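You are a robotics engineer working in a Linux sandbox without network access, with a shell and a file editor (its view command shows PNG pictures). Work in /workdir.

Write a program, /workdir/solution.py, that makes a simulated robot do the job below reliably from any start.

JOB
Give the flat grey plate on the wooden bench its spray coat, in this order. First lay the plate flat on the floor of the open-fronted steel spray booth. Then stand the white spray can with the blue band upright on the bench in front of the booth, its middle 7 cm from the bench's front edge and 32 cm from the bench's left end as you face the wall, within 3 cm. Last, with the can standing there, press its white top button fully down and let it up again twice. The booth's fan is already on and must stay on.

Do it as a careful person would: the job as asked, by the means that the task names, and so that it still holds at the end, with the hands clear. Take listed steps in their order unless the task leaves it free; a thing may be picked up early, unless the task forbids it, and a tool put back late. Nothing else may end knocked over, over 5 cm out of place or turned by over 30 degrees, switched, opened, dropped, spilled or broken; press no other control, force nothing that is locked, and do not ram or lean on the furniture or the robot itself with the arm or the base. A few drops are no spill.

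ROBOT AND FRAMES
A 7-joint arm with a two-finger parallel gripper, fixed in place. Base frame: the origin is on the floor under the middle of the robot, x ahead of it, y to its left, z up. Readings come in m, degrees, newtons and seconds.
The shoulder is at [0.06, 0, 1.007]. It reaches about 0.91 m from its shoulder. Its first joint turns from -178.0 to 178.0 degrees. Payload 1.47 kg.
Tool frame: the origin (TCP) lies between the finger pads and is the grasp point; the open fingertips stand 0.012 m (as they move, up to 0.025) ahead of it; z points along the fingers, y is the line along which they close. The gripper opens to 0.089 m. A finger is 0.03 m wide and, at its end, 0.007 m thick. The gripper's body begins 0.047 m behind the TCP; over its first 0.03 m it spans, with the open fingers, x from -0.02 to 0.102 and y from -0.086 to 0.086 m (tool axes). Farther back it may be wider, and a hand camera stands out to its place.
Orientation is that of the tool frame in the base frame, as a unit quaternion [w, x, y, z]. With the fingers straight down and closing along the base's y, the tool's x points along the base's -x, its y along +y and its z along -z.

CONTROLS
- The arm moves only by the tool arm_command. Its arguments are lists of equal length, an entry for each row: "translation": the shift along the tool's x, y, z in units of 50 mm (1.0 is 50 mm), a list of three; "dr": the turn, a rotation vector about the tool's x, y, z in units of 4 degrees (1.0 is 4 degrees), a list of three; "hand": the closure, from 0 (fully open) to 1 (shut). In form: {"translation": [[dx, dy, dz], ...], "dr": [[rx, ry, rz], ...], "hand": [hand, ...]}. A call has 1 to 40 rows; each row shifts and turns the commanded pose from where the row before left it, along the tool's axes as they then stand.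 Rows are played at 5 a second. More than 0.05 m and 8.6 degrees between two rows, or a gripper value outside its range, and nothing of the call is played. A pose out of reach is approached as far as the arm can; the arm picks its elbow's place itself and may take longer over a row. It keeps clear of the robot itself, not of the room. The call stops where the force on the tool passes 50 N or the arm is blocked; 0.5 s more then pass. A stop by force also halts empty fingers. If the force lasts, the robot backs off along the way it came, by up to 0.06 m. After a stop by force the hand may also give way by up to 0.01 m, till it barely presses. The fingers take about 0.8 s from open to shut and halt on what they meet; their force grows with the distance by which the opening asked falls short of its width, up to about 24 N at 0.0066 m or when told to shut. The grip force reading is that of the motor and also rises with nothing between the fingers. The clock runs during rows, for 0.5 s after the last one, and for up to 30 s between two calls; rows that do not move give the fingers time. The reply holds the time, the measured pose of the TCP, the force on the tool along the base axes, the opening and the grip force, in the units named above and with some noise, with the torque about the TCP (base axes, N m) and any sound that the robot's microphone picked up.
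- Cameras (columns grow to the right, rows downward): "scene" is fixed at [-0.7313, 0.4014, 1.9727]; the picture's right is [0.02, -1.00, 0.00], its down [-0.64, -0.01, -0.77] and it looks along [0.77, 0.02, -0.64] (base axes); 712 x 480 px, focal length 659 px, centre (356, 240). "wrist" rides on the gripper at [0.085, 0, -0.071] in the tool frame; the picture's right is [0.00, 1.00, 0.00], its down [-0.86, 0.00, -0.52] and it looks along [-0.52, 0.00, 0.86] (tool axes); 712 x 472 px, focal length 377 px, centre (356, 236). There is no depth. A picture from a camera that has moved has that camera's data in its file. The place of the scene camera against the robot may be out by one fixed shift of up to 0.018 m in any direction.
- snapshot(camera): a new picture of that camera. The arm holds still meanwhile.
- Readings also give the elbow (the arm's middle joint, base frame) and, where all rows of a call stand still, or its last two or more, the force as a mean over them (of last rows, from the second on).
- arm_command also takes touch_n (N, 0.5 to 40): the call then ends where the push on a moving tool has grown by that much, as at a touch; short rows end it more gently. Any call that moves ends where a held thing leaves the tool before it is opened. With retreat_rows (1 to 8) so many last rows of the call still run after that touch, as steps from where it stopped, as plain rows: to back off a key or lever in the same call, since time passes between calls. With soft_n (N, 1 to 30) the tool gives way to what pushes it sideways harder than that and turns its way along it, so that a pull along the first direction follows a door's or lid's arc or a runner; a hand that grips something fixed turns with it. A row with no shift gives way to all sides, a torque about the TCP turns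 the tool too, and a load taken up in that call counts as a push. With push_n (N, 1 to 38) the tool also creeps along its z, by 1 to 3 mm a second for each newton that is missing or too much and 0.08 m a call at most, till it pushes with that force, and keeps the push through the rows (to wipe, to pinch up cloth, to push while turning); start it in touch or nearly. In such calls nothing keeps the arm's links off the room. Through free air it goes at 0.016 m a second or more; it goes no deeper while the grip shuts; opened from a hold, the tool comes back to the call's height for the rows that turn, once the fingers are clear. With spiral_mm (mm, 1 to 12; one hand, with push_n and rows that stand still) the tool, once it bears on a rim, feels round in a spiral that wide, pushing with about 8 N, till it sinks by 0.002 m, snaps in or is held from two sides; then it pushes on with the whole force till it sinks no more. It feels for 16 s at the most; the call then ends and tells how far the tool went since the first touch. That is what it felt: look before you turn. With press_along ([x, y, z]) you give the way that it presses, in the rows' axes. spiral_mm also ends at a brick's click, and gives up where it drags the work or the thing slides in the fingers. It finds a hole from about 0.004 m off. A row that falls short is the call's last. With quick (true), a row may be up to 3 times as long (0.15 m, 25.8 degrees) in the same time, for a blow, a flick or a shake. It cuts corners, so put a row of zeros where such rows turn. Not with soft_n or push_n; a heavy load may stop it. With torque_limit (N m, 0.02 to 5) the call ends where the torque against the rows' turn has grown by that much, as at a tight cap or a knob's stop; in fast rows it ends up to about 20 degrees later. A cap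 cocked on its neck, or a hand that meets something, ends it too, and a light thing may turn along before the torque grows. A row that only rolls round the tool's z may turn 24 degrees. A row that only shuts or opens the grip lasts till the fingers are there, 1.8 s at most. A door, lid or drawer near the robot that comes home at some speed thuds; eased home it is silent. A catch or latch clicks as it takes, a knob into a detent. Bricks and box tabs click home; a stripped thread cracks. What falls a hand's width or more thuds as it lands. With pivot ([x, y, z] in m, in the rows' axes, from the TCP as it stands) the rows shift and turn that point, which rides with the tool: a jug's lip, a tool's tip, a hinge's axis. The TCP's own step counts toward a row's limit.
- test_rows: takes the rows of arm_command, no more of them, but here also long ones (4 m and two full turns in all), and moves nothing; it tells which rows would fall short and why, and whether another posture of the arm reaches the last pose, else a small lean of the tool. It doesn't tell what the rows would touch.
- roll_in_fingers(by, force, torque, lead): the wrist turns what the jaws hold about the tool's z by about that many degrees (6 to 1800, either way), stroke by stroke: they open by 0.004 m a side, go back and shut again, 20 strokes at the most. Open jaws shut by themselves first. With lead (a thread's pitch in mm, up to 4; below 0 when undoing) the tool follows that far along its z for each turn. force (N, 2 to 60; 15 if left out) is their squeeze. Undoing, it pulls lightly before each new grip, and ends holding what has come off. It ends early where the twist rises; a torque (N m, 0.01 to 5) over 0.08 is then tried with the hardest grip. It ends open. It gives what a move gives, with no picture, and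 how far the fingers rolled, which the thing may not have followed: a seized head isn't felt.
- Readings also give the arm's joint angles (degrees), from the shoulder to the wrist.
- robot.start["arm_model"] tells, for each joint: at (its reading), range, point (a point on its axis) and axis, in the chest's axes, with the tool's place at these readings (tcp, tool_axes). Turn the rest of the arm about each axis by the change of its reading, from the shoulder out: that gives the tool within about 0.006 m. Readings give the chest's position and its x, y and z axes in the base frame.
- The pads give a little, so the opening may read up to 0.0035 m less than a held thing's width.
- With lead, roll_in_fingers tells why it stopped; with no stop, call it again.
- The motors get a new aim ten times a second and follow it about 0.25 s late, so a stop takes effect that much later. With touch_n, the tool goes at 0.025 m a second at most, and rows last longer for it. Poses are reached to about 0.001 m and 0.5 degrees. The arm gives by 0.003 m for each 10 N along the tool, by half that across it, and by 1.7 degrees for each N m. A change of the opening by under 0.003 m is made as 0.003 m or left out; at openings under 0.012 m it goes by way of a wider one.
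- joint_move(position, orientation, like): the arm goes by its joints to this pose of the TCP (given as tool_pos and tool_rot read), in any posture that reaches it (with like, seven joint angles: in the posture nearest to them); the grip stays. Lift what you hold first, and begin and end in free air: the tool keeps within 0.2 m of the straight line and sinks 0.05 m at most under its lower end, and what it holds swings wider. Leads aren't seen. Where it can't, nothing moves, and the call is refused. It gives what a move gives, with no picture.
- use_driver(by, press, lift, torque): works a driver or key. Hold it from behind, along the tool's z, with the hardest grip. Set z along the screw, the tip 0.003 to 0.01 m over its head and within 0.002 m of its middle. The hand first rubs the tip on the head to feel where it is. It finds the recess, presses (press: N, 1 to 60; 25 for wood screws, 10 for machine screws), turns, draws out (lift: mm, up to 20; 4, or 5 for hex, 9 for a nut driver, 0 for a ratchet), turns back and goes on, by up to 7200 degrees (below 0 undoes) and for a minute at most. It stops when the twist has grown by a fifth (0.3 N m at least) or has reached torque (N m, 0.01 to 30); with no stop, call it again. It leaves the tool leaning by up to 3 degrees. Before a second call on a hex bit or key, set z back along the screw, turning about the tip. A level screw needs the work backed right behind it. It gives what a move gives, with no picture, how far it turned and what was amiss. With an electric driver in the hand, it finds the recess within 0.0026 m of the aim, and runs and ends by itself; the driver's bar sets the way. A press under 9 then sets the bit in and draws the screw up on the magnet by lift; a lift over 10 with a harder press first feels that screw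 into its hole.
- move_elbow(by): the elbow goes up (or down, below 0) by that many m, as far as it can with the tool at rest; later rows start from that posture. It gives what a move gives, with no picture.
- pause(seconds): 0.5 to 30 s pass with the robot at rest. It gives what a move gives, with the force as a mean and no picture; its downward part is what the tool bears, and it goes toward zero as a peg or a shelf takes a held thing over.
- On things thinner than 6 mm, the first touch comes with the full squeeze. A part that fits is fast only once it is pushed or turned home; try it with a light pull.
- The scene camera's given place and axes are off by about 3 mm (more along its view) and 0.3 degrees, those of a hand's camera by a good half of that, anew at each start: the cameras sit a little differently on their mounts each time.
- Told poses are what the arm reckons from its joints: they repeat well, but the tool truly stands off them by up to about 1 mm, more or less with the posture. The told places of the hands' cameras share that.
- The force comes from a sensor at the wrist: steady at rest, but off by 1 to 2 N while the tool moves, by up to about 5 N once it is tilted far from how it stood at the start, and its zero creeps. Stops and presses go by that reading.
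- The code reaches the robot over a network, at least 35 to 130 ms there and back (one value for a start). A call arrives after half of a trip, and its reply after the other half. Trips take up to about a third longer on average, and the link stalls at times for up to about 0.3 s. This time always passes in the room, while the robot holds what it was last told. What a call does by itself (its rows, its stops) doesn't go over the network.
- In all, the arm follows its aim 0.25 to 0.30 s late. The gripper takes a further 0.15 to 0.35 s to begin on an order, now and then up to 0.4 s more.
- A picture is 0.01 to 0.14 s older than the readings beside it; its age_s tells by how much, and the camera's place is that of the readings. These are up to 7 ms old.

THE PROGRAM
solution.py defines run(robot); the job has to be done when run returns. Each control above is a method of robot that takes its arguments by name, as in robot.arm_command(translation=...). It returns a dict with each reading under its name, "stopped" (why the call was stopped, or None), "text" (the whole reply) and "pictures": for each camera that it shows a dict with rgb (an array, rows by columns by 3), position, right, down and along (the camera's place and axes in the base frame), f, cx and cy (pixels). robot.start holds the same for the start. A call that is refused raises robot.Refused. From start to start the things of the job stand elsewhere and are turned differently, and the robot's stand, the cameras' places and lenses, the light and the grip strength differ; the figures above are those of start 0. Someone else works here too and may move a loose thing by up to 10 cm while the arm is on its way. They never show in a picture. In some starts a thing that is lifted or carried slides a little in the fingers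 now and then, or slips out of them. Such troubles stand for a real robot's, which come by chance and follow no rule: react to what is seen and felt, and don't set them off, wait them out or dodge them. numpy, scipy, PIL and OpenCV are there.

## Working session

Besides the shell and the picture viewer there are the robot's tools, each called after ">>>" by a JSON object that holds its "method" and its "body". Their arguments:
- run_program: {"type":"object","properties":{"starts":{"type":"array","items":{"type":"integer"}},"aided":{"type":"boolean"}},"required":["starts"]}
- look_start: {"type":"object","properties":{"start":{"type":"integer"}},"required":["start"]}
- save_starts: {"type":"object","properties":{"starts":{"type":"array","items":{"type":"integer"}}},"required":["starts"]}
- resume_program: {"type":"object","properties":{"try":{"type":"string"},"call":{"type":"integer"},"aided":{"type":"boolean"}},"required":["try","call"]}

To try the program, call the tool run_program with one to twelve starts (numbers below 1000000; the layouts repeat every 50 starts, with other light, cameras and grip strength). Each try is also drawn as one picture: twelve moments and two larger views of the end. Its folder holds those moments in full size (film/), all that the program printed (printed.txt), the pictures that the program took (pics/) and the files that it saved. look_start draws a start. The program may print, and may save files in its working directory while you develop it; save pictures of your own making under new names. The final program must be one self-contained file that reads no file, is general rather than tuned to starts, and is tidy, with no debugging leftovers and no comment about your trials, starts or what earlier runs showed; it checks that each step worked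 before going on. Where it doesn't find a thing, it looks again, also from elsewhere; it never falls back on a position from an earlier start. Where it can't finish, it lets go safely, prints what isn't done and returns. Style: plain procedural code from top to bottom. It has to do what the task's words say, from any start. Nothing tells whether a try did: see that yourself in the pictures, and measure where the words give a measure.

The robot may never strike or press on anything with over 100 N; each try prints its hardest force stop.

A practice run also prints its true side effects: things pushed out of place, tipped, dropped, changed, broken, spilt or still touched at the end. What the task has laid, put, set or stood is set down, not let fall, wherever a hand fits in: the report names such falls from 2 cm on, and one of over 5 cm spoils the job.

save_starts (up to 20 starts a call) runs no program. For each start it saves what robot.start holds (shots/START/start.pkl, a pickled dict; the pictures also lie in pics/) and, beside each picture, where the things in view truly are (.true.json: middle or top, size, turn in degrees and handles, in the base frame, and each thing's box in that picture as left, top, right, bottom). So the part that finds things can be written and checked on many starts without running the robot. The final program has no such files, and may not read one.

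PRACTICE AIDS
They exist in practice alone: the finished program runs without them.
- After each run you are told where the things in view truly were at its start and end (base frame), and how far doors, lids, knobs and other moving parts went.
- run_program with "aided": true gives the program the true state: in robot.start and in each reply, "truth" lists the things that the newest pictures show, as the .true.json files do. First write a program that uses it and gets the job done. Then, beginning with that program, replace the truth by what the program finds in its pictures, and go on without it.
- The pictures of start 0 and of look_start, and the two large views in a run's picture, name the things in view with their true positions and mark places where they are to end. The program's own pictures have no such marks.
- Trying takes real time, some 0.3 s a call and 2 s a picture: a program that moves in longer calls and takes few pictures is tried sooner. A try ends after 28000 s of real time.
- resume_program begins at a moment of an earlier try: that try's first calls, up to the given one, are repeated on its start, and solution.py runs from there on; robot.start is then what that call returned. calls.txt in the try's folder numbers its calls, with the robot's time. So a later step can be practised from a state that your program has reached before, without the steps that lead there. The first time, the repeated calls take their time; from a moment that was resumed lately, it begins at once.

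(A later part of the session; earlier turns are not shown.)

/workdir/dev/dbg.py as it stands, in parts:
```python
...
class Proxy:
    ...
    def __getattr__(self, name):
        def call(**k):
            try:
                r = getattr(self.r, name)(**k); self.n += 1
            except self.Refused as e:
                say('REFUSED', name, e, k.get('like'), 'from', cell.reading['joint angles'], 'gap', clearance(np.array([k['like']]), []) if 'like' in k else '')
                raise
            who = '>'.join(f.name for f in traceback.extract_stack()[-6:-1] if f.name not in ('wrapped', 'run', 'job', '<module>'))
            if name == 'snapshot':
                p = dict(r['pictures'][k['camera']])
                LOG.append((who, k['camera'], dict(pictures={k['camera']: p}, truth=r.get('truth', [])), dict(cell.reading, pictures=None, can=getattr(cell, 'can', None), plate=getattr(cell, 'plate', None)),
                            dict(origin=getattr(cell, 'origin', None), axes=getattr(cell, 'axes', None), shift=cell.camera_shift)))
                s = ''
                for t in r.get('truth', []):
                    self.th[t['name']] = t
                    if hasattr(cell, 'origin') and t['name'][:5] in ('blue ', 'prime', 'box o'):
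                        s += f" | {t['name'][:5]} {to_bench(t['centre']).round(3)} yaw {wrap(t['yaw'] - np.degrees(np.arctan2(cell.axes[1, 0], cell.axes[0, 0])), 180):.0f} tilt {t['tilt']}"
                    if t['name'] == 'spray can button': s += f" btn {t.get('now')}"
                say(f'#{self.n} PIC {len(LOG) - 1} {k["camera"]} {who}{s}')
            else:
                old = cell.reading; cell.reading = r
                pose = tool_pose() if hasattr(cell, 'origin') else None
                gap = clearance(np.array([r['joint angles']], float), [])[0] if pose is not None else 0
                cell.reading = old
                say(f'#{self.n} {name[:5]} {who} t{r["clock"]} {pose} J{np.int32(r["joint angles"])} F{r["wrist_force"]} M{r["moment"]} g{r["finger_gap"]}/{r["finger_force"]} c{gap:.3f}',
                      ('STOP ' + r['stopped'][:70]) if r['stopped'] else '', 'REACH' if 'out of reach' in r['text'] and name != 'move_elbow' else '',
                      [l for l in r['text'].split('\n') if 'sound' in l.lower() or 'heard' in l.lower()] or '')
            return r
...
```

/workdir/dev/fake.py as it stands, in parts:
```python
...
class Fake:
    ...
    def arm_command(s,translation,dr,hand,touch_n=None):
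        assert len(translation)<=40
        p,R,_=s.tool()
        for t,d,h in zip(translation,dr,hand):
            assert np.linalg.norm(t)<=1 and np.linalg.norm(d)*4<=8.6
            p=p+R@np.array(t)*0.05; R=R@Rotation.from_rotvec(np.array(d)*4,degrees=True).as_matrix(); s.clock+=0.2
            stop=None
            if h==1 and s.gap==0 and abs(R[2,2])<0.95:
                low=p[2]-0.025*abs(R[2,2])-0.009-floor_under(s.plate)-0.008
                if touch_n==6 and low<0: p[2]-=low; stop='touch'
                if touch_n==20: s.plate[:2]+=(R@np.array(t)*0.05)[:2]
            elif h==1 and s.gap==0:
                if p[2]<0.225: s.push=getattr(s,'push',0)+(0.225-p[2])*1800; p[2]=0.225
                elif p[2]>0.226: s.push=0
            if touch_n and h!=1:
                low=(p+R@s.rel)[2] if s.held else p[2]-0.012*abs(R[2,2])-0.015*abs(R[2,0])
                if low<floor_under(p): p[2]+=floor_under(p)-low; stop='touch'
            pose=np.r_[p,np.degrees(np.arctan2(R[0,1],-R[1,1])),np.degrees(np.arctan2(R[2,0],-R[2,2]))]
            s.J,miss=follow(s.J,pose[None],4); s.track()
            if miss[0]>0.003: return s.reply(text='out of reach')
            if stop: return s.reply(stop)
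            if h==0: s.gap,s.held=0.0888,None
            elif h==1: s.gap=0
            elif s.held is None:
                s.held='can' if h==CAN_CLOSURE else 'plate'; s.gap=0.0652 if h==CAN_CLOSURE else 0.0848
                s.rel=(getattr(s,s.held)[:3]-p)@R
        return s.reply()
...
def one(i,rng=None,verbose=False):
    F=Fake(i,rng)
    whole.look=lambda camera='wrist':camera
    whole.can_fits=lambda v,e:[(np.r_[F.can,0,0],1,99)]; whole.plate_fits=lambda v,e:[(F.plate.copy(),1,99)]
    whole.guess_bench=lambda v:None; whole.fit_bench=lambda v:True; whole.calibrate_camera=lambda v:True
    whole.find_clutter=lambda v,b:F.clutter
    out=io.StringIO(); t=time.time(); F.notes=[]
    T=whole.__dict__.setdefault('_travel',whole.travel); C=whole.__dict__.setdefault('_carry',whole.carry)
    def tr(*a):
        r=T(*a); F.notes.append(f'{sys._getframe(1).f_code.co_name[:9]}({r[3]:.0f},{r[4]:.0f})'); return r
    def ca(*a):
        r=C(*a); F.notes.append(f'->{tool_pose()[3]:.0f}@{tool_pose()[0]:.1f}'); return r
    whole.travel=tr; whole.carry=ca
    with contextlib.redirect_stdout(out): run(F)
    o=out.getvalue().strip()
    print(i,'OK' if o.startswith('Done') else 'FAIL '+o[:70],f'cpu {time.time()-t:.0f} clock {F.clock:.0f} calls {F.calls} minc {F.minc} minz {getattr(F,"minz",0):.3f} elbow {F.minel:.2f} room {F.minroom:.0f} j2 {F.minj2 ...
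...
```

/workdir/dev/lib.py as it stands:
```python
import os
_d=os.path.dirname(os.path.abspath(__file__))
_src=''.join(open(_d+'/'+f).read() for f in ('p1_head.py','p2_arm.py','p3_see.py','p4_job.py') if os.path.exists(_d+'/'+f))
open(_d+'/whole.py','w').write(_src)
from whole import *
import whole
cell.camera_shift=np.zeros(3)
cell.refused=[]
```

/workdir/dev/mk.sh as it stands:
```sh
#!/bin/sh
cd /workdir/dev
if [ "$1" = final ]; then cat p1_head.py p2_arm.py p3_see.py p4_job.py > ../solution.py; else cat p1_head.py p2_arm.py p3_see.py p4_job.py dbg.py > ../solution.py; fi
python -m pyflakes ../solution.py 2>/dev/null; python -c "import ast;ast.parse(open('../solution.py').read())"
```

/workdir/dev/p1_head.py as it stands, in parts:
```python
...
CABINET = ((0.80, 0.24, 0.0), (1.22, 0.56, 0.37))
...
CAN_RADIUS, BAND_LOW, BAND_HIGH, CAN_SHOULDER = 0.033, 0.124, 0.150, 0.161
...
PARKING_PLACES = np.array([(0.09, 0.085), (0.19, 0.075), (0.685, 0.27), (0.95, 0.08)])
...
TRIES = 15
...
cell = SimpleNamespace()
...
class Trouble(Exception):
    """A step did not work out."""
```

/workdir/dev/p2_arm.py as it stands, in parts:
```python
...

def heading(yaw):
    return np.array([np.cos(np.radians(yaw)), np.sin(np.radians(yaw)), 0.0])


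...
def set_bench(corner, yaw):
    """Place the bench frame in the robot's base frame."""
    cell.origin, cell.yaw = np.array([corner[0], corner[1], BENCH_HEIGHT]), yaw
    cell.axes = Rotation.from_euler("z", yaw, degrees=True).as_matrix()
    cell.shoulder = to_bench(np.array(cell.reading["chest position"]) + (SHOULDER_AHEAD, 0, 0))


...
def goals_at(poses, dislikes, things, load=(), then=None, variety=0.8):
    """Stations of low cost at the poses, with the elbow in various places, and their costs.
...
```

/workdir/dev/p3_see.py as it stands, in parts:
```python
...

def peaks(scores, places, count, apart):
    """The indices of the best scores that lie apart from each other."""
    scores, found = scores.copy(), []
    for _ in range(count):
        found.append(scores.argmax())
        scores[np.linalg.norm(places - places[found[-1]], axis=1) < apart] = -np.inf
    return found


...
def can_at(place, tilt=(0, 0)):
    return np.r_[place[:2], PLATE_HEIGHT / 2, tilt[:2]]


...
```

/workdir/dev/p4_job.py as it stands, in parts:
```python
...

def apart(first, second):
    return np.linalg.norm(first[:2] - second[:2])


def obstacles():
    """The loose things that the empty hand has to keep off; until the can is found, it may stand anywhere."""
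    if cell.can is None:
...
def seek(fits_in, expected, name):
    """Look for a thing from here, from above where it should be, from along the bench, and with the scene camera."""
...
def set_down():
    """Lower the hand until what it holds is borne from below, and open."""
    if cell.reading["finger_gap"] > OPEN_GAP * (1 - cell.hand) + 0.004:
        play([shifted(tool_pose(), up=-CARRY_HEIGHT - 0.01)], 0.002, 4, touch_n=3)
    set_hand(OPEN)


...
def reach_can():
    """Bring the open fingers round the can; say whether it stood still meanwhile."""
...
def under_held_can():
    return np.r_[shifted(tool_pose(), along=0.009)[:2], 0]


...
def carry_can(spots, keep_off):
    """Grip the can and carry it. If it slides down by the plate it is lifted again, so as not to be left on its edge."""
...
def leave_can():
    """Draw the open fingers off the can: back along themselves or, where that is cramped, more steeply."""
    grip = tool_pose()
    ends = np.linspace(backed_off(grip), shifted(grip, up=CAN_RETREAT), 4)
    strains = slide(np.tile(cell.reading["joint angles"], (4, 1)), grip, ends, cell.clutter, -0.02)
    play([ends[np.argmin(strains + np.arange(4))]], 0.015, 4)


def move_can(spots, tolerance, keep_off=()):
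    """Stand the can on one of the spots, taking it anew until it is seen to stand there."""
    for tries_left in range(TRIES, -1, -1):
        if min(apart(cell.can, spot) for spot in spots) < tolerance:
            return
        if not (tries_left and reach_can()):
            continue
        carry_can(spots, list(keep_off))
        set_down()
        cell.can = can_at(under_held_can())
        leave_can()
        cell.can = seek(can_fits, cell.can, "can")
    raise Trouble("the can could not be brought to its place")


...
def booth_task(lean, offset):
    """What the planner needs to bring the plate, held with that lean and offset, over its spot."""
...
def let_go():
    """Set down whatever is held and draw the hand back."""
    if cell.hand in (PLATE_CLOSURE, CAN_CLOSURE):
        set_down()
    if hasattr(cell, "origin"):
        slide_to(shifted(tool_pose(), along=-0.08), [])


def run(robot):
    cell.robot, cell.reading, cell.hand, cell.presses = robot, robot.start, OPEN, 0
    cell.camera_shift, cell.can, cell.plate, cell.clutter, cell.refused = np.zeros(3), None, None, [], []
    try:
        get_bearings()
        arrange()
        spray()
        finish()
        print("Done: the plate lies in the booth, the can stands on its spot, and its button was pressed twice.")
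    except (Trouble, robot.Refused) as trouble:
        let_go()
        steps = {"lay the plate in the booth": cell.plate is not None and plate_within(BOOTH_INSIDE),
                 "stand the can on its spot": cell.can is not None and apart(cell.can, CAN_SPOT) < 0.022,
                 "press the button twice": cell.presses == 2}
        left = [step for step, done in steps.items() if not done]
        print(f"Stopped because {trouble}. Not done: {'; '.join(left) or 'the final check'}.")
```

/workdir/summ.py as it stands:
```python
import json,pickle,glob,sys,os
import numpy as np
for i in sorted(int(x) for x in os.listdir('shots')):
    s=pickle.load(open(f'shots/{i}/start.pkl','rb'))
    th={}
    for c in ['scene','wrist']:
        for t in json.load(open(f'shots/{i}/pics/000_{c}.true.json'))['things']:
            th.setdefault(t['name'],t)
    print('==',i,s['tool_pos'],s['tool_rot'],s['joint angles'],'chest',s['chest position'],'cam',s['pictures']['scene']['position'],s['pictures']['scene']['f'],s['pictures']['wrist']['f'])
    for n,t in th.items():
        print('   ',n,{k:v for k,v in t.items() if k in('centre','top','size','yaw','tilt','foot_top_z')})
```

>>> {"method": "run_program", "body": {"starts": [25,2,18], "aided": true}}

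```text
start 25: the program ran to its end; ended at 294 s after 253 calls; force stops 0; side effects: none; picture: runs/017_start25/film.png
truly, at the start (base frame, m): primed frame badge middle [0.694, 0.335, 0.904], turned 173.0 degrees; spray booth floor top [0.0, 0.64, 0.904], turned 0.0 degrees; blue spray paint can middle [0.651, 0.317, 1.0], turned -97.0 degrees; paint bench top top [0.33, 0.585, 0.9], turned 90.0 degrees
truly, at the end (base frame, m): primed frame badge middle [0.011, 0.636, 0.908], turned -130.0 degrees; spray booth floor top [0.0, 0.64, 0.904], turned 0.0 degrees; blue spray paint can middle [-0.001, 0.35, 0.992], turned 5.0 degrees; paint bench top top [0.33, 0.585, 0.9], turned 90.0 degrees; spray can button middle [-0.001, 0.35, 1.096], slid to -0.0 (shut 0.0, open 0.004); spray booth fan switch middle [0.08, 0.449, 1.34], turned to 90.0 degrees (shut 0.0, open 90.0); drying cabinet door middle [0.687, 0.509, 1.133], turned to 0.0 degrees (shut 0.0, open 110.0)
truly, parts that move: spray booth fan switch turns from 0 (shut) to 90 (open) degrees: 90 at the start, 90 to 90 on the way, 90 at the end; drying cabinet door turns from 0 (shut) to 110 (open) degrees: 0 at the start, 0 to 0 on the way, 0 at the end; spray can button slides from 0 (shut) to 4 (open) mm: -0 at the start, -0 to 4 on the way, -0 at the end; drying cabinet start key slides from 0 (shut) to 4 (open) mm: -0 at the start, -0 to -0 on the way, -0 at the end
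Done: the plate lies in the booth, the can stands on its spot, and its button was pressed twice.

start 2: the program ran to its end; ended at 262 s after 225 calls; force stops 0; side effects: none; picture: runs/017_start2/film.png
truly, at the start (base frame, m): primed frame badge middle [0.435, 0.395, 0.904], turned -130.0 degrees; spray booth floor top [0.1, 0.64, 0.904], turned 0.0 degrees; blue spray paint can middle [0.427, 0.35, 1.0], turned -40.0 degrees; paint bench top top [0.43, 0.585, 0.9], turned 90.0 degrees; spray can button middle [0.427, 0.35, 1.104], slid to -0.0 (shut 0.0, open 0.004)
truly, at the end (base frame, m): primed frame badge middle [0.113, 0.64, 0.908], turned -125.0 degrees; spray booth floor top [0.1, 0.64, 0.904], turned 0.0 degrees; blue spray paint can middle [0.1, 0.351, 0.992], turned 59.0 degrees; paint bench top top [0.43, 0.585, 0.9], turned 90.0 degrees; spray can button middle [0.1, 0.351, 1.096], slid to -0.0 (shut 0.0, open 0.004); spray booth fan switch middle [0.18, 0.449, 1.34], turned to 90.0 degrees (shut 0.0, open 90.0); drying cabinet door middle [0.787, 0.509, 1.133], turned to 0.0 degrees (shut 0.0, open 110.0)
truly, parts that move: spray can button slides from 0 (shut) to 4 (open) mm: -0 at the start, -0 to 4 on the way, -0 at the end; drying cabinet door turns from 0 (shut) to 110 (open) degrees: 0 at the start, 0 to 0 on the way, 0 at the end; drying cabinet start key slides from 0 (shut) to 4 (open) mm: -0 at the start, -0 to -0 on the way, -0 at the end; spray booth fan switch turns from 0 (shut) to 90 (open) degrees: 90 at the start, 90 to 90 on the way, 90 at the end
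Done: the plate lies in the booth, the can stands on its spot, and its button was pressed twice.

start 18: the program ran to its end; ended at 235 s after 199 calls; force stops 0; side effects: none; picture: runs/017_start18/film.png
truly, at the start (base frame, m): primed frame badge middle [0.284, 0.291, 0.904], turned -62.0 degrees; spray booth floor top [0.311, 0.665, 0.904], turned -45.0 degrees; blue spray paint can middle [0.322, 0.266, 1.0], turned 28.0 degrees; spray can button middle [0.322, 0.266, 1.104], slid to -0.0 (shut 0.0, open 0.004); spray booth fan switch middle [0.233, 0.473, 1.34], turned to 90.0 degrees (shut 0.0, open 90.0)
truly, at the end (base frame, m): primed frame badge middle [0.315, 0.658, 0.908], turned -96.0 degrees; spray booth floor top [0.311, 0.665, 0.904], turned -45.0 degrees; blue spray paint can middle [0.107, 0.461, 0.992], turned 52.0 degrees; paint bench top top [0.506, 0.392, 0.9], turned 45.0 degrees; spray can button middle [0.107, 0.461, 1.096], slid to -0.0 (shut 0.0, open 0.004); spray booth fan switch middle [0.233, 0.473, 1.34], turned to 90.0 degrees (shut 0.0, open 90.0); drying cabinet door middle [0.704, 0.086, 1.133], turned to 0.0 degrees (shut 0.0, open 110.0); box of gauze pads middle [0.606, 0.03, 0.952], turned 115.0 degrees
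truly, parts that move: spray can button slides from 0 (shut) to 4 (open) mm: -0 at the start, -0 to 4 on the way, -0 at the end; spray booth fan switch turns from 0 (shut) to 90 (open) degrees: 90 at the start, 90 to 90 on the way, 90 at the end; drying cabinet door turns from 0 (shut) to 110 (open) degrees: 0 at the start, 0 to 0 on the way, 0 at the end; drying cabinet start key slides from 0 (shut) to 4 (open) mm: -0 at the start, -0 to -0 on the way, -0 at the end
Done: the plate lies in the booth, the can stands on its spot, and its button was pressed twice.
```

```bash
cd /workdir/dev; ./mk.sh; python summ.py 017 | cut -c1-250; for s in 25 2 18; do grep "spray>push_button" ../runs/017_start$s/log.txt | sed -n 3,15p | sed 's/J\[[^]]*\]//' | cut -c1-200; echo; done
```

```text
017_start2 Done t261.9 pics 31 ref 0 flip 0 carryF 0 liftF 0 lifts 3 canF 0 plF 0 btn 2/0 noroute 0 seeksurv 1 reach 0 minc 0.025 | [0.654 0.115] [1.091 0.121] -> [0.332 0.359 0.008] [0.32  0.07  0.092]
017_start18 Done t234.9 pics 30 ref 0 flip 0 carryF 0 liftF 0 lifts 3 canF 0 plF 0 btn 2/0 noroute 0 seeksurv 0 reach 0 minc 0.029 | [0.569 0.077] [0.979 0.119] -> [0.329 0.358 0.008] [0.321 0.072 0.092]
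017_start25 Done t293.4 pics 31 ref 0 flip 0 carryF 0 liftF 0 lifts 3 canF 0 plF 0 btn 2/0 noroute 0 seeksurv 1 reach 0 minc 0.023 | [1.011 0.052] [1.161 0.183] -> [0.332 0.355 0.008] [0.32  0.069 0.092]
#208 pause spray>push_button>resting_force t238.6 [  0.3134   0.0735   0.2359 144.8789  15.0467]  F[-0.2, -0.5, 0.0] M[0.07, -0.05, -0.01] g0.0/18.2 c0.038   
#209 arm_c spray>push_button t239.8 [  0.3141   0.0733   0.2334 144.8789  15.0467]  F[-0.1, -0.3, -0.3] M[0.03, -0.02, 0.0] g0.0/17.8 c0.039   
#210 arm_c spray>push_button t241.0 [  0.3139   0.0733   0.2314 145.2523  15.0121]  F[0.0, -0.6, 0.6] M[0.05, 0.0, -0.01] g0.0/18.3 c0.039   
#211 arm_c spray>push_button t242.2 [  0.314    0.0733   0.2312 145.3465  15.0506]  F[-0.4, -1.0, 4.9] M[0.0, -0.07, -0.02] g0.0/18.5 c0.040   
#212 arm_c spray>push_button t243.5 [  0.314    0.0732   0.231  145.3366  15.1929]  F[-0.5, -1.3, 7.8] M[-0.04, -0.09, -0.02] g0.0/19.0 c0.040   
#213 arm_c spray>push_button t244.7 [  0.3142   0.0731   0.2303 145.4348  15.3397]  F[-0.4, -1.9, 10.5] M[-0.01, -0.08, -0.03] g0.0/19.1 c0.041   
#214 arm_c spray>push_button t245.9 [  0.3141   0.0731   0.2295 145.4159  15.2651]  F[-0.6, -1.9, 13.1] M[-0.11, -0.12, -0.01] g0.0/19.5 c0.041   
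#215 arm_c spray>push_button t247.2 [  0.314    0.0733   0.2287 145.4012  15.299 ]  F[1.1, -3.0, 15.7] M[-0.12, -0.17, -0.02] g0.0/18.9 c0.041   ['heard: click']
#216 arm_c spray>push_button t248.4 [  0.314    0.0738   0.2281 145.3906  15.4413]  F[0.1, -3.6, 18.6] M[-0.15, -0.11, -0.03] g0.0/18.8 c0.042   
#217 arm_c spray>push_button t249.7 [  0.3138   0.0736   0.2276 145.3382  15.3265]  F[-0.3, -4.1, 20.7] M[-0.13, -0.19, -0.04] g0.0/19.1 c0.042   
#218 arm_c spray>push_button t250.9 [  0.3137   0.0736   0.2269 145.3233  15.3606]  F[0.9, -4.5, 23.7] M[-0.17, -0.21, -0.03] g0.0/18.1 c0.043   
#219 arm_c spray>push_button t252.1 [  0.3141   0.074    0.2269 145.312   15.503 ]  F[-0.2, -4.8, 26.5] M[-0.21, -0.21, -0.04] g0.0/18.7 c0.043   
#220 arm_c spray>push_button t253.3 [  0.3137   0.0736   0.2268 145.2783  15.4629]  F[0.5, -5.5, 30.8] M[-0.26, -0.25, -0.04] g0.0/19.3 c0.044   

#180 pause spray>push_button>resting_force t207.9 [  0.3152   0.0741   0.2361 143.5445  15.1223]  F[-0.5, 0.4, -0.3] M[-0.05, -0.06, 0.01] g0.0/16.6 c0.038   
#181 arm_c spray>push_button t209.1 [  0.3152   0.0738   0.2337 143.5445  15.1223]  F[-0.6, 0.2, -0.3] M[-0.03, -0.09, 0.0] g0.0/17.2 c0.039   
#182 arm_c spray>push_button t210.3 [  0.3143   0.0734   0.2316 143.5445  15.1223]  F[-0.4, 0.5, 0.9] M[-0.02, -0.09, 0.0] g0.0/15.4 c0.040   
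#183 arm_c spray>push_button t211.6 [  0.3143   0.0734   0.2314 143.5445  15.1223]  F[-0.8, -0.5, 5.0] M[-0.08, -0.1, 0.0] g0.0/14.8 c0.040   
#184 arm_c spray>push_button t212.8 [  0.3144   0.0734   0.2305 143.5302  15.158 ]  F[-1.4, -1.2, 7.2] M[-0.1, -0.1, 0.0] g0.0/14.8 c0.041   
#185 arm_c spray>push_button t214.0 [  0.3148   0.0737   0.2296 143.4968  15.1215]  F[-1.6, -1.7, 9.7] M[-0.12, -0.12, -0.01] g0.0/15.6 c0.041   
#186 arm_c spray>push_button t215.2 [  0.3148   0.0739   0.229  143.4968  15.1215]  F[-1.8, -2.0, 11.5] M[-0.12, -0.14, -0.02] g0.0/15.0 c0.041   ['heard: click']
#187 arm_c spray>push_button t216.4 [  0.3149   0.0742   0.2279 143.6216  15.0393]  F[-2.0, -2.3, 14.5] M[-0.15, -0.15, -0.02] g0.0/15.1 c0.041   
#188 arm_c spray>push_button t217.6 [  0.3145   0.0741   0.2272 143.5715  15.0894]  F[-2.3, -2.9, 18.0] M[-0.17, -0.18, -0.03] g0.0/15.2 c0.042   
#189 arm_c spray>push_button t218.8 [  0.3147   0.0743   0.2272 143.557   15.1251]  F[-2.6, -3.3, 21.2] M[-0.2, -0.2, -0.04] g0.0/14.8 c0.042   
#190 arm_c spray>push_button t220.0 [  0.3144   0.0741   0.2271 143.4664  15.0345]  F[-2.4, -4.1, 26.0] M[-0.25, -0.22, -0.02] g0.0/15.2 c0.042   
#191 arm_c spray>push_button>play t222.2 [  0.3147   0.0736   0.2408 143.4603  14.8992]  F[-0.5, 0.0, -0.3] M[0.0, -0.06, 0.0] g0.0/16.7 c0.035   
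#192 arm_c spray>push_button>play t223.3 [  0.315    0.0742   0.2364 143.5351  14.9065]  F[-0.5, 0.1, -0.2] M[0.0, -0.07, 0.01] g0.0/17.3 c0.038   

#164 pause spray>push_button>resting_force t192.9 [ 0.3288  0.072   0.2354  8.9693 14.864 ]  F[0.0, 0.5, -0.3] M[-0.07, 0.0, 0.0] g0.0/19.2 c0.050   
#165 arm_c spray>push_button t194.1 [ 0.3288  0.0721  0.233   8.9693 14.864 ]  F[0.0, 0.5, -0.2] M[-0.08, 0.01, 0.0] g0.0/19.1 c0.050   
#166 arm_c spray>push_button t195.2 [ 0.3288  0.0721  0.2316  8.9693 14.864 ]  F[0.4, 0.4, 2.0] M[-0.13, 0.03, -0.01] g0.0/22.3 c0.050   
#167 arm_c spray>push_button t196.4 [ 0.3288  0.0721  0.2314  8.8789 14.5726]  F[0.4, -0.3, 5.2] M[-0.13, 0.08, -0.02] g0.0/22.5 c0.051   
#168 arm_c spray>push_button t197.6 [ 0.3288  0.0722  0.2302  8.8926 14.5375]  F[0.2, -1.3, 7.6] M[-0.07, 0.06, 0.01] g0.0/21.9 c0.050   
#169 arm_c spray>push_button t198.7 [ 0.3286  0.0722  0.2294  8.901  14.3942]  F[0.3, -1.6, 10.2] M[-0.07, 0.09, 0.01] g0.0/21.8 c0.051   ['heard: click']
#170 arm_c spray>push_button t199.9 [ 0.329   0.0719  0.2282  8.9092 14.2509]  F[1.0, -1.1, 12.6] M[-0.11, 0.11, 0.0] g0.0/21.8 c0.052   
#171 arm_c spray>push_button t201.1 [ 0.3295  0.0721  0.2272  9.0524 14.2427]  F[0.3, -2.3, 15.3] M[-0.09, 0.13, 0.01] g0.0/22.0 c0.051   
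#172 arm_c spray>push_button t202.2 [ 0.3293  0.0722  0.2269  8.9173 14.1076]  F[0.5, -2.9, 18.4] M[-0.07, 0.18, 0.02] g0.0/22.1 c0.051   
#173 arm_c spray>push_button t203.4 [ 0.3286  0.0723  0.227   8.9731 13.9162]  F[0.4, -3.6, 22.9] M[-0.05, 0.2, 0.02] g0.0/21.3 c0.051   
#174 arm_c spray>push_button>play t205.4 [ 0.3282  0.0721  0.2399  9.0487 14.9727]  F[0.1, 0.6, -0.5] M[-0.09, 0.02, -0.01] g0.0/19.6 c0.048   
#175 arm_c spray>push_button>play t206.3 [ 0.3288  0.0711  0.2364  9.0111 15.1522]  F[0.4, 0.6, -0.5] M[-0.1, 0.05, -0.02] g0.0/19.3 c0.050   
#176 arm_c spray>push_button>play t207.3 [ 0.3282  0.0721  0.2354  9.4973 15.2291]  F[0.2, 0.5, -0.2] M[-0.09, 0.03, -0.01] g0.0/19.2 c0.049   
```

```bash
cd /workdir/runs; python - <<'E'
import glob,re,numpy as np
rows=[]
for d in sorted(glob.glob('01[0-7]_start*')):
    try: L=open(d+'/log.txt').read().split('\n')
    except OSError: continue
    cur=[]
    for l in L:
        m=re.match(r'#\d+ arm_c \S*push_button t[\d.]+ \[([^\]]*)\].* F\[([^\]]*)\]',l)
        if m: cur.append((float(m[1].split()[2])*1000,float(m[2].split(',')[2]),'click' in l))
        elif cur:
            A=np.array(cur); cur=[]
            k=np.argmax(A[:,1]>3); z0=A[k,0]; dep=z0-A[:,0]
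            inc=[dep[i]-dep[i-2] for i in range(k+2,len(A)) if 1.5<dep[i]<dep[-1]-0.5]
            rows.append((d,round(z0,1),round(dep[-1],1),A[-1,1],round(min(inc,default=9),1),[round(x,1) for x in dep[A[:,2]>0]],A[np.argmax(dep>dep[-1]-0.3),1]))
print(len(rows))
for key in (2,4): print(key,*sorted(rows,key=lambda r:r[key])[:6],sep='\n')
print(*sorted(rows,key=lambda r:-r[6])[:6],sep='\n')
print('z0',np.percentile([r[1] for r in rows if r[1]<230],[0,10,50,90,100]),'Fend',np.percentile([r[3] for r in rows],[0,10,50,90,100]),'noclick',sum(not r[5] for r in rows))
E
```

```text
100
2
('012_start28', np.float64(226.5), np.float64(3.2), np.float64(19.7), np.float64(2.1), [np.float64(0.9)], np.float64(12.7))
('012_start28', np.float64(226.7), np.float64(3.5), np.float64(20.1), np.float64(2.2), [np.float64(2.2)], np.float64(12.3))
('011_start10', np.float64(227.3), np.float64(3.7), np.float64(23.5), np.float64(1.8), [np.float64(2.0)], np.float64(16.1))
('013_start57', np.float64(228.3), np.float64(3.7), np.float64(22.9), np.float64(2.1), [np.float64(2.1)], np.float64(14.8))
('013_start65', np.float64(228.2), np.float64(3.7), np.float64(23.2), np.float64(1.8), [np.float64(2.3)], np.float64(19.8))
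('010_start13', np.float64(227.7), np.float64(3.8), np.float64(28.2), np.float64(1.6), [np.float64(1.8)], np.float64(20.1))
4
('013_start73', np.float64(228.4), np.float64(4.3), np.float64(31.6), np.float64(1.1), [np.float64(2.4)], np.float64(25.3))
('014_start64', np.float64(228.3), np.float64(4.6), np.float64(29.6), np.float64(1.1), [np.float64(2.1)], np.float64(22.3))
('014_start76', np.float64(228.6), np.float64(4.1), np.float64(27.3), np.float64(1.1), [np.float64(2.8)], np.float64(24.1))
('017_start25', np.float64(231.2), np.float64(4.4), np.float64(30.8), np.float64(1.1), [np.float64(2.5)], np.float64(23.7))
('010_start7', np.float64(228.6), np.float64(4.4), np.float64(29.9), np.float64(1.2), [np.float64(2.3)], np.float64(22.1))
('011_start0', np.float64(228.2), np.float64(4.6), np.float64(31.2), np.float64(1.2), [np.float64(2.6)], np.float64(23.8))
('012_start20', np.float64(228.0), np.float64(4.2), np.float64(34.2), np.float64(1.3), [np.float64(2.6)], np.float64(26.7))
('016_start15', np.float64(228.0), np.float64(4.2), np.float64(33.6), np.float64(1.6), [np.float64(2.1)], np.float64(26.0))
('013_start73', np.float64(228.4), np.float64(4.3), np.float64(31.6), np.float64(1.1), [np.float64(2.4)], np.float64(25.3))
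('010_start22', np.float64(228.1), np.float64(4.1), np.float64(28.5), np.float64(1.3), [np.float64(2.6)], np.float64(25.2))
('011_start15', np.float64(228.3), np.float64(4.4), np.float64(34.3), np.float64(1.3), [np.float64(2.4)], np.float64(25.1))
('011_start17', np.float64(227.6), np.float64(4.4), np.float64(28.0), np.float64(1.3), [np.float64(2.8)], np.float64(25.1))
z0 [226.5  227.73 228.2  228.6  228.9 ] Fend [18.9  21.28 26.85 31.71 34.5 ] noclick 0
```

```bash
cd /workdir/dev; awk 'length>120{print FILENAME": "FNR": "length": "$0}' p1_head.py p2_arm.py p3_see.py p4_job.py; ./mk.sh final; python -m pyflakes ../solution.py; python -m pycodestyle --max-line-length=120 ../solution.py 2>&1 | head; python - <<'E'
import ast,re
src=open('/workdir/solution.py').read(); t=ast.parse(src)
names=[n.name for n in t.body if isinstance(n,(ast.FunctionDef,ast.ClassDef))]+[x.id for n in t.body if isinstance(n,ast.Assign) for g in n.targets for x in ast.walk(g) if isinstance(x,ast.Name)]
print('unused',[n for n in set(names) if len(re.findall(r'\b'+n+r'\b',src))<2]); print(len(src.split('\n')))
E
```

```text
p3_see.py: 207: 123:     spots += [(height, CAN_RADIUS, angles[0] + side * flank) for height in np.arange(0.02, 0.15, 0.01) for side in (-1, 1)]
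p3_see.py: 276: 121:     return [(can, share, count) for can, share, count in fits if share > 0.55 and count > 50 and -0.012 < can[2] < 0.025]
p3_see.py: 291: 122:     """Whether a plate can rest so: on the bench, and not along a booth wall, where the floor's edges pass for its own."""
p4_job.py: 16: 128:     ways = np.array([(back, yaw, lean) for back in (0.04, 0.09, 0.16, 0.28) for yaw in range(45, 136, 15) for lean in (28, 42)])
p4_job.py: 157: 121:     """Grip the can and carry it. If it slides down by the plate it is lifted again, so as not to be left on its edge."""
p4_job.py: 193: 126:     spots = [spot for spot in PARKING_PLACES if apart(spot, cell.plate) > 0.27 and (spot[0] < 0.8 or cell.plate[0] < spot[0])]
p4_job.py: 239: 127:     costs = {lean: min(goals_at(*booth_task(lean, 0))[1], default=np.inf) + 0.08 * abs(lean) for lean in (0, 10, -10, 20, -20)}
python3.13: No module named pycodestyle
unused ['run']
1230
python3.13: No module named pyflakes
```

```bash
cd /workdir/dev; python - <<'E'
def sub(path,*pairs):
    s=open(path).read()
    for a,b in pairs:
        assert s.count(a)==1,(path,a,s.count(a))
        s=s.replace(a,b)
    open(path,'w').write(s)
sub('p3_see.py',
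('''    spots += [(height, CAN_RADIUS, angles[0] + side * flank) for height in np.arange(0.02, 0.15, 0.01) for side in (-1, 1)]
''','''    spots += [(height, CAN_RADIUS, angles[0] + side * flank)
              for height in np.arange(0.02, 0.15, 0.01) for side in (-1, 1)]
'''),
('''    return [(can, share, count) for can, share, count in fits if share > 0.55 and count > 50 and -0.012 < can[2] < 0.025]
''','''    return [(can, share, count) for can, share, count in fits
            if share > 0.55 and count > 50 and -0.012 < can[2] < 0.025]
'''),
('''"""Whether a plate can rest so: on the bench, and not along a booth wall, where the floor's edges pass for its own."""''',
 '''"""Whether a plate can rest so: on the bench, and not along a booth wall, whose foot passes for a plate's edge."""'''),
('def peaks(scores, places, count, apart):','def peaks(scores, places, count, spacing):'),
('axis=1) < apart] = -np.inf','axis=1) < spacing] = -np.inf'))
sub('p2_arm.py',
('''def heading(yaw):''','''def apart(first, second):
    """The level distance between two places."""
    return np.linalg.norm(first[:2] - second[:2])


def heading(yaw):'''))
sub('p4_job.py',
('''def apart(first, second):
    return np.linalg.norm(first[:2] - second[:2])


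''',''),
('''    ways = np.array([(back, yaw, lean) for back in (0.04, 0.09, 0.16, 0.28) for yaw in range(45, 136, 15) for lean in (28, 42)])
''','''    ways = np.array([(back, yaw, lean) for back in (0.04, 0.09, 0.16, 0.28)
                     for yaw in range(45, 136, 15) for lean in (28, 42)])
'''),
('''"""Grip the can and carry it. If it slides down by the plate it is lifted again, so as not to be left on its edge."""''',
 '''"""Grip the can and carry it. If it slips near the plate, lift it again so that it is not left on the edge."""'''),
('''    spots = [spot for spot in PARKING_PLACES if apart(spot, cell.plate) > 0.27 and (spot[0] < 0.8 or cell.plate[0] < spot[0])]
''','''    spots = [spot for spot in PARKING_PLACES
             if apart(spot, cell.plate) > 0.27 and (spot[0] < CABINET[0][0] or cell.plate[0] < spot[0])]
'''),
('''    costs = {lean: min(goals_at(*booth_task(lean, 0))[1], default=np.inf) + 0.08 * abs(lean) for lean in (0, 10, -10, 20, -20)}
''','''    costs = {lean: min(goals_at(*booth_task(lean, 0))[1], default=np.inf) + 0.08 * abs(lean)
             for lean in (0, 10, -10, 20, -20)}
'''),
('''    for tries_left in range(TRIES, -1, -1):
        if min(apart(cell.can, spot) for spot in spots) < tolerance:
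            return
        if not (tries_left and reach_can()):
            continue
        carry_can(spots, list(keep_off))
        set_down()
        cell.can = can_at(under_held_can())
        leave_can()
        cell.can = seek(can_fits, cell.can, "can")
    raise Trouble("the can could not be brought to its place")
''','''    tries = 0
    while min(apart(cell.can, spot) for spot in spots) > tolerance:
        tries += 1
        if tries > TRIES:
            raise Trouble("the can could not be brought to its place")
        if reach_can():
            carry_can(spots, list(keep_off))
            set_down()
            cell.can = can_at(under_held_can())
            leave_can()
            cell.can = seek(can_fits, cell.can, "can")
'''),
('''    if hasattr(cell, "origin"):
''','''    if cell.origin is not None:
'''),
('''    cell.camera_shift, cell.can, cell.plate, cell.clutter, cell.refused = np.zeros(3), None, None, [], []
''','''    cell.origin, cell.can, cell.plate = None, None, None
    cell.camera_shift, cell.clutter, cell.refused = np.zeros(3), [], []
'''))
d=open('dbg.py').read().replace("hasattr(cell, 'origin')","getattr(cell, 'origin', None) is not None"); open('dbg.py','w').write(d)
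f=open('fake.py').read().replace("whole.guess_bench=lambda v:None;","O=(cell.origin.copy(),cell.yaw); whole.guess_bench=lambda v:set_bench(*O);")
f=f.replace("if h==1 and s.gap==0 and abs(R[2,2])<0.95:","if h==1 and s.gap==0 and p[2]<0.15:")
f=f.replace("""                if p[2]<0.225: s.push=getattr(s,'push',0)+(0.225-p[2])*1800; p[2]=0.225
                elif p[2]>0.226: s.push=0""","""                zb=0.2+0.025*abs(R[2,2])+0.014*abs(R[2,0])
                if p[2]<zb: s.push=getattr(s,'push',0)+(zb-p[2])*1800; p[2]=zb
                elif p[2]>zb+0.001: s.push=0""")
open('fake.py','w').write(f)
E
awk 'length>120{print FILENAME": "FNR": "length}' p1_head.py p2_arm.py p3_see.py p4_job.py; ./mk.sh final; ./fk.sh | cut -c1-100 | awk '{print $1,$2,$10}' | tr '\n' ';'; SYN=1 python fake.py -p 2 25 | cut -c1-400
```

```text
0 OK (0.026,;1 OK (0.023,;2 OK (0.024,;3 OK (0.024,;4 OK (0.017,;5 OK (0.021,;6 OK (0.022,;7 OK (0.022,;8 OK (0.021,;9 OK (0.021,;10 OK (0.023,;11 OK (0.021,;12 OK (0.024,;13 OK (0.025,;14 OK (0.02,;15 OK (0.022,;16 OK (0.024,;17 OK (0.022,;18 OK (0.023,;19 OK (0.026,;20 OK (0.023,;21 OK (0.019,;22 OK (0.023,;23 OK (0.02,;24 OK (0.023,;25 OK (0.017,;26 OK (0.026,;27 OK (0.026,;28 OK (0.024,;29 OK (0.023,;25 OK cpu 7 clock 199 calls 203 minc (0.022, 'finish>survey>tr>travel>hop') minz 0.015 elbow 0.15 room 14 j2 -68 reach_can(144,35) ->86@0.7 reach_pla(43,0) ->72@0.3 reach_can(86,35) ->131@0.3 hover_ove(146,0) [0.235 0.044 0.008] [  0.269   0.075   0.    222.901] yaw 0 sh [ 0.29 -0.31] box [1.04 0.12]
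```

```bash
cd /workdir/dev; SYN=1 python fake.py -p 1 25 | cut -c1-400; ./mk.sh final; grep -c "development wrapper" ../solution.py; tail -25 ../solution.py
```

```text
25 OK cpu 27 clock 207 calls 211 minc (0.018, '<module>>one>run>spray') minz 0.015 elbow 0.08 room 11 j2 -84 reach_can(82,35) ->81@0.9 reach_pla(36,10) ->116@0.3 reach_can(66,35) ->156@0.3 hover_ove(156,15) [0.619 0.107 0.008] [ 0.582  0.08   0.    36.269] yaw 0 sh [ 0.46 -0.28] box [1.19 0.12]
0
def let_go():
    """Set down whatever is held and draw the hand back."""
    if cell.hand in (PLATE_CLOSURE, CAN_CLOSURE):
        set_down()
    if cell.origin is not None:
        slide_to(shifted(tool_pose(), along=-0.08), [])


def run(robot):
    cell.robot, cell.reading, cell.hand, cell.presses = robot, robot.start, OPEN, 0
    cell.origin, cell.can, cell.plate = None, None, None
    cell.camera_shift, cell.clutter, cell.refused = np.zeros(3), [], []
    try:
        get_bearings()
        arrange()
        spray()
        finish()
        print("Done: the plate lies in the booth, the can stands on its spot, and its button was pressed twice.")
    except (Trouble, robot.Refused) as trouble:
        let_go()
        steps = {"lay the plate in the booth": cell.plate is not None and plate_within(BOOTH_INSIDE),
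                 "stand the can on its spot": cell.can is not None and apart(cell.can, CAN_SPOT) < 0.022,
                 "press the button twice": cell.presses == 2}
        left = [step for step, done in steps.items() if not done]
        print(f"Stopped because {trouble}. Not done: {'; '.join(left) or 'the final check'}.")
```

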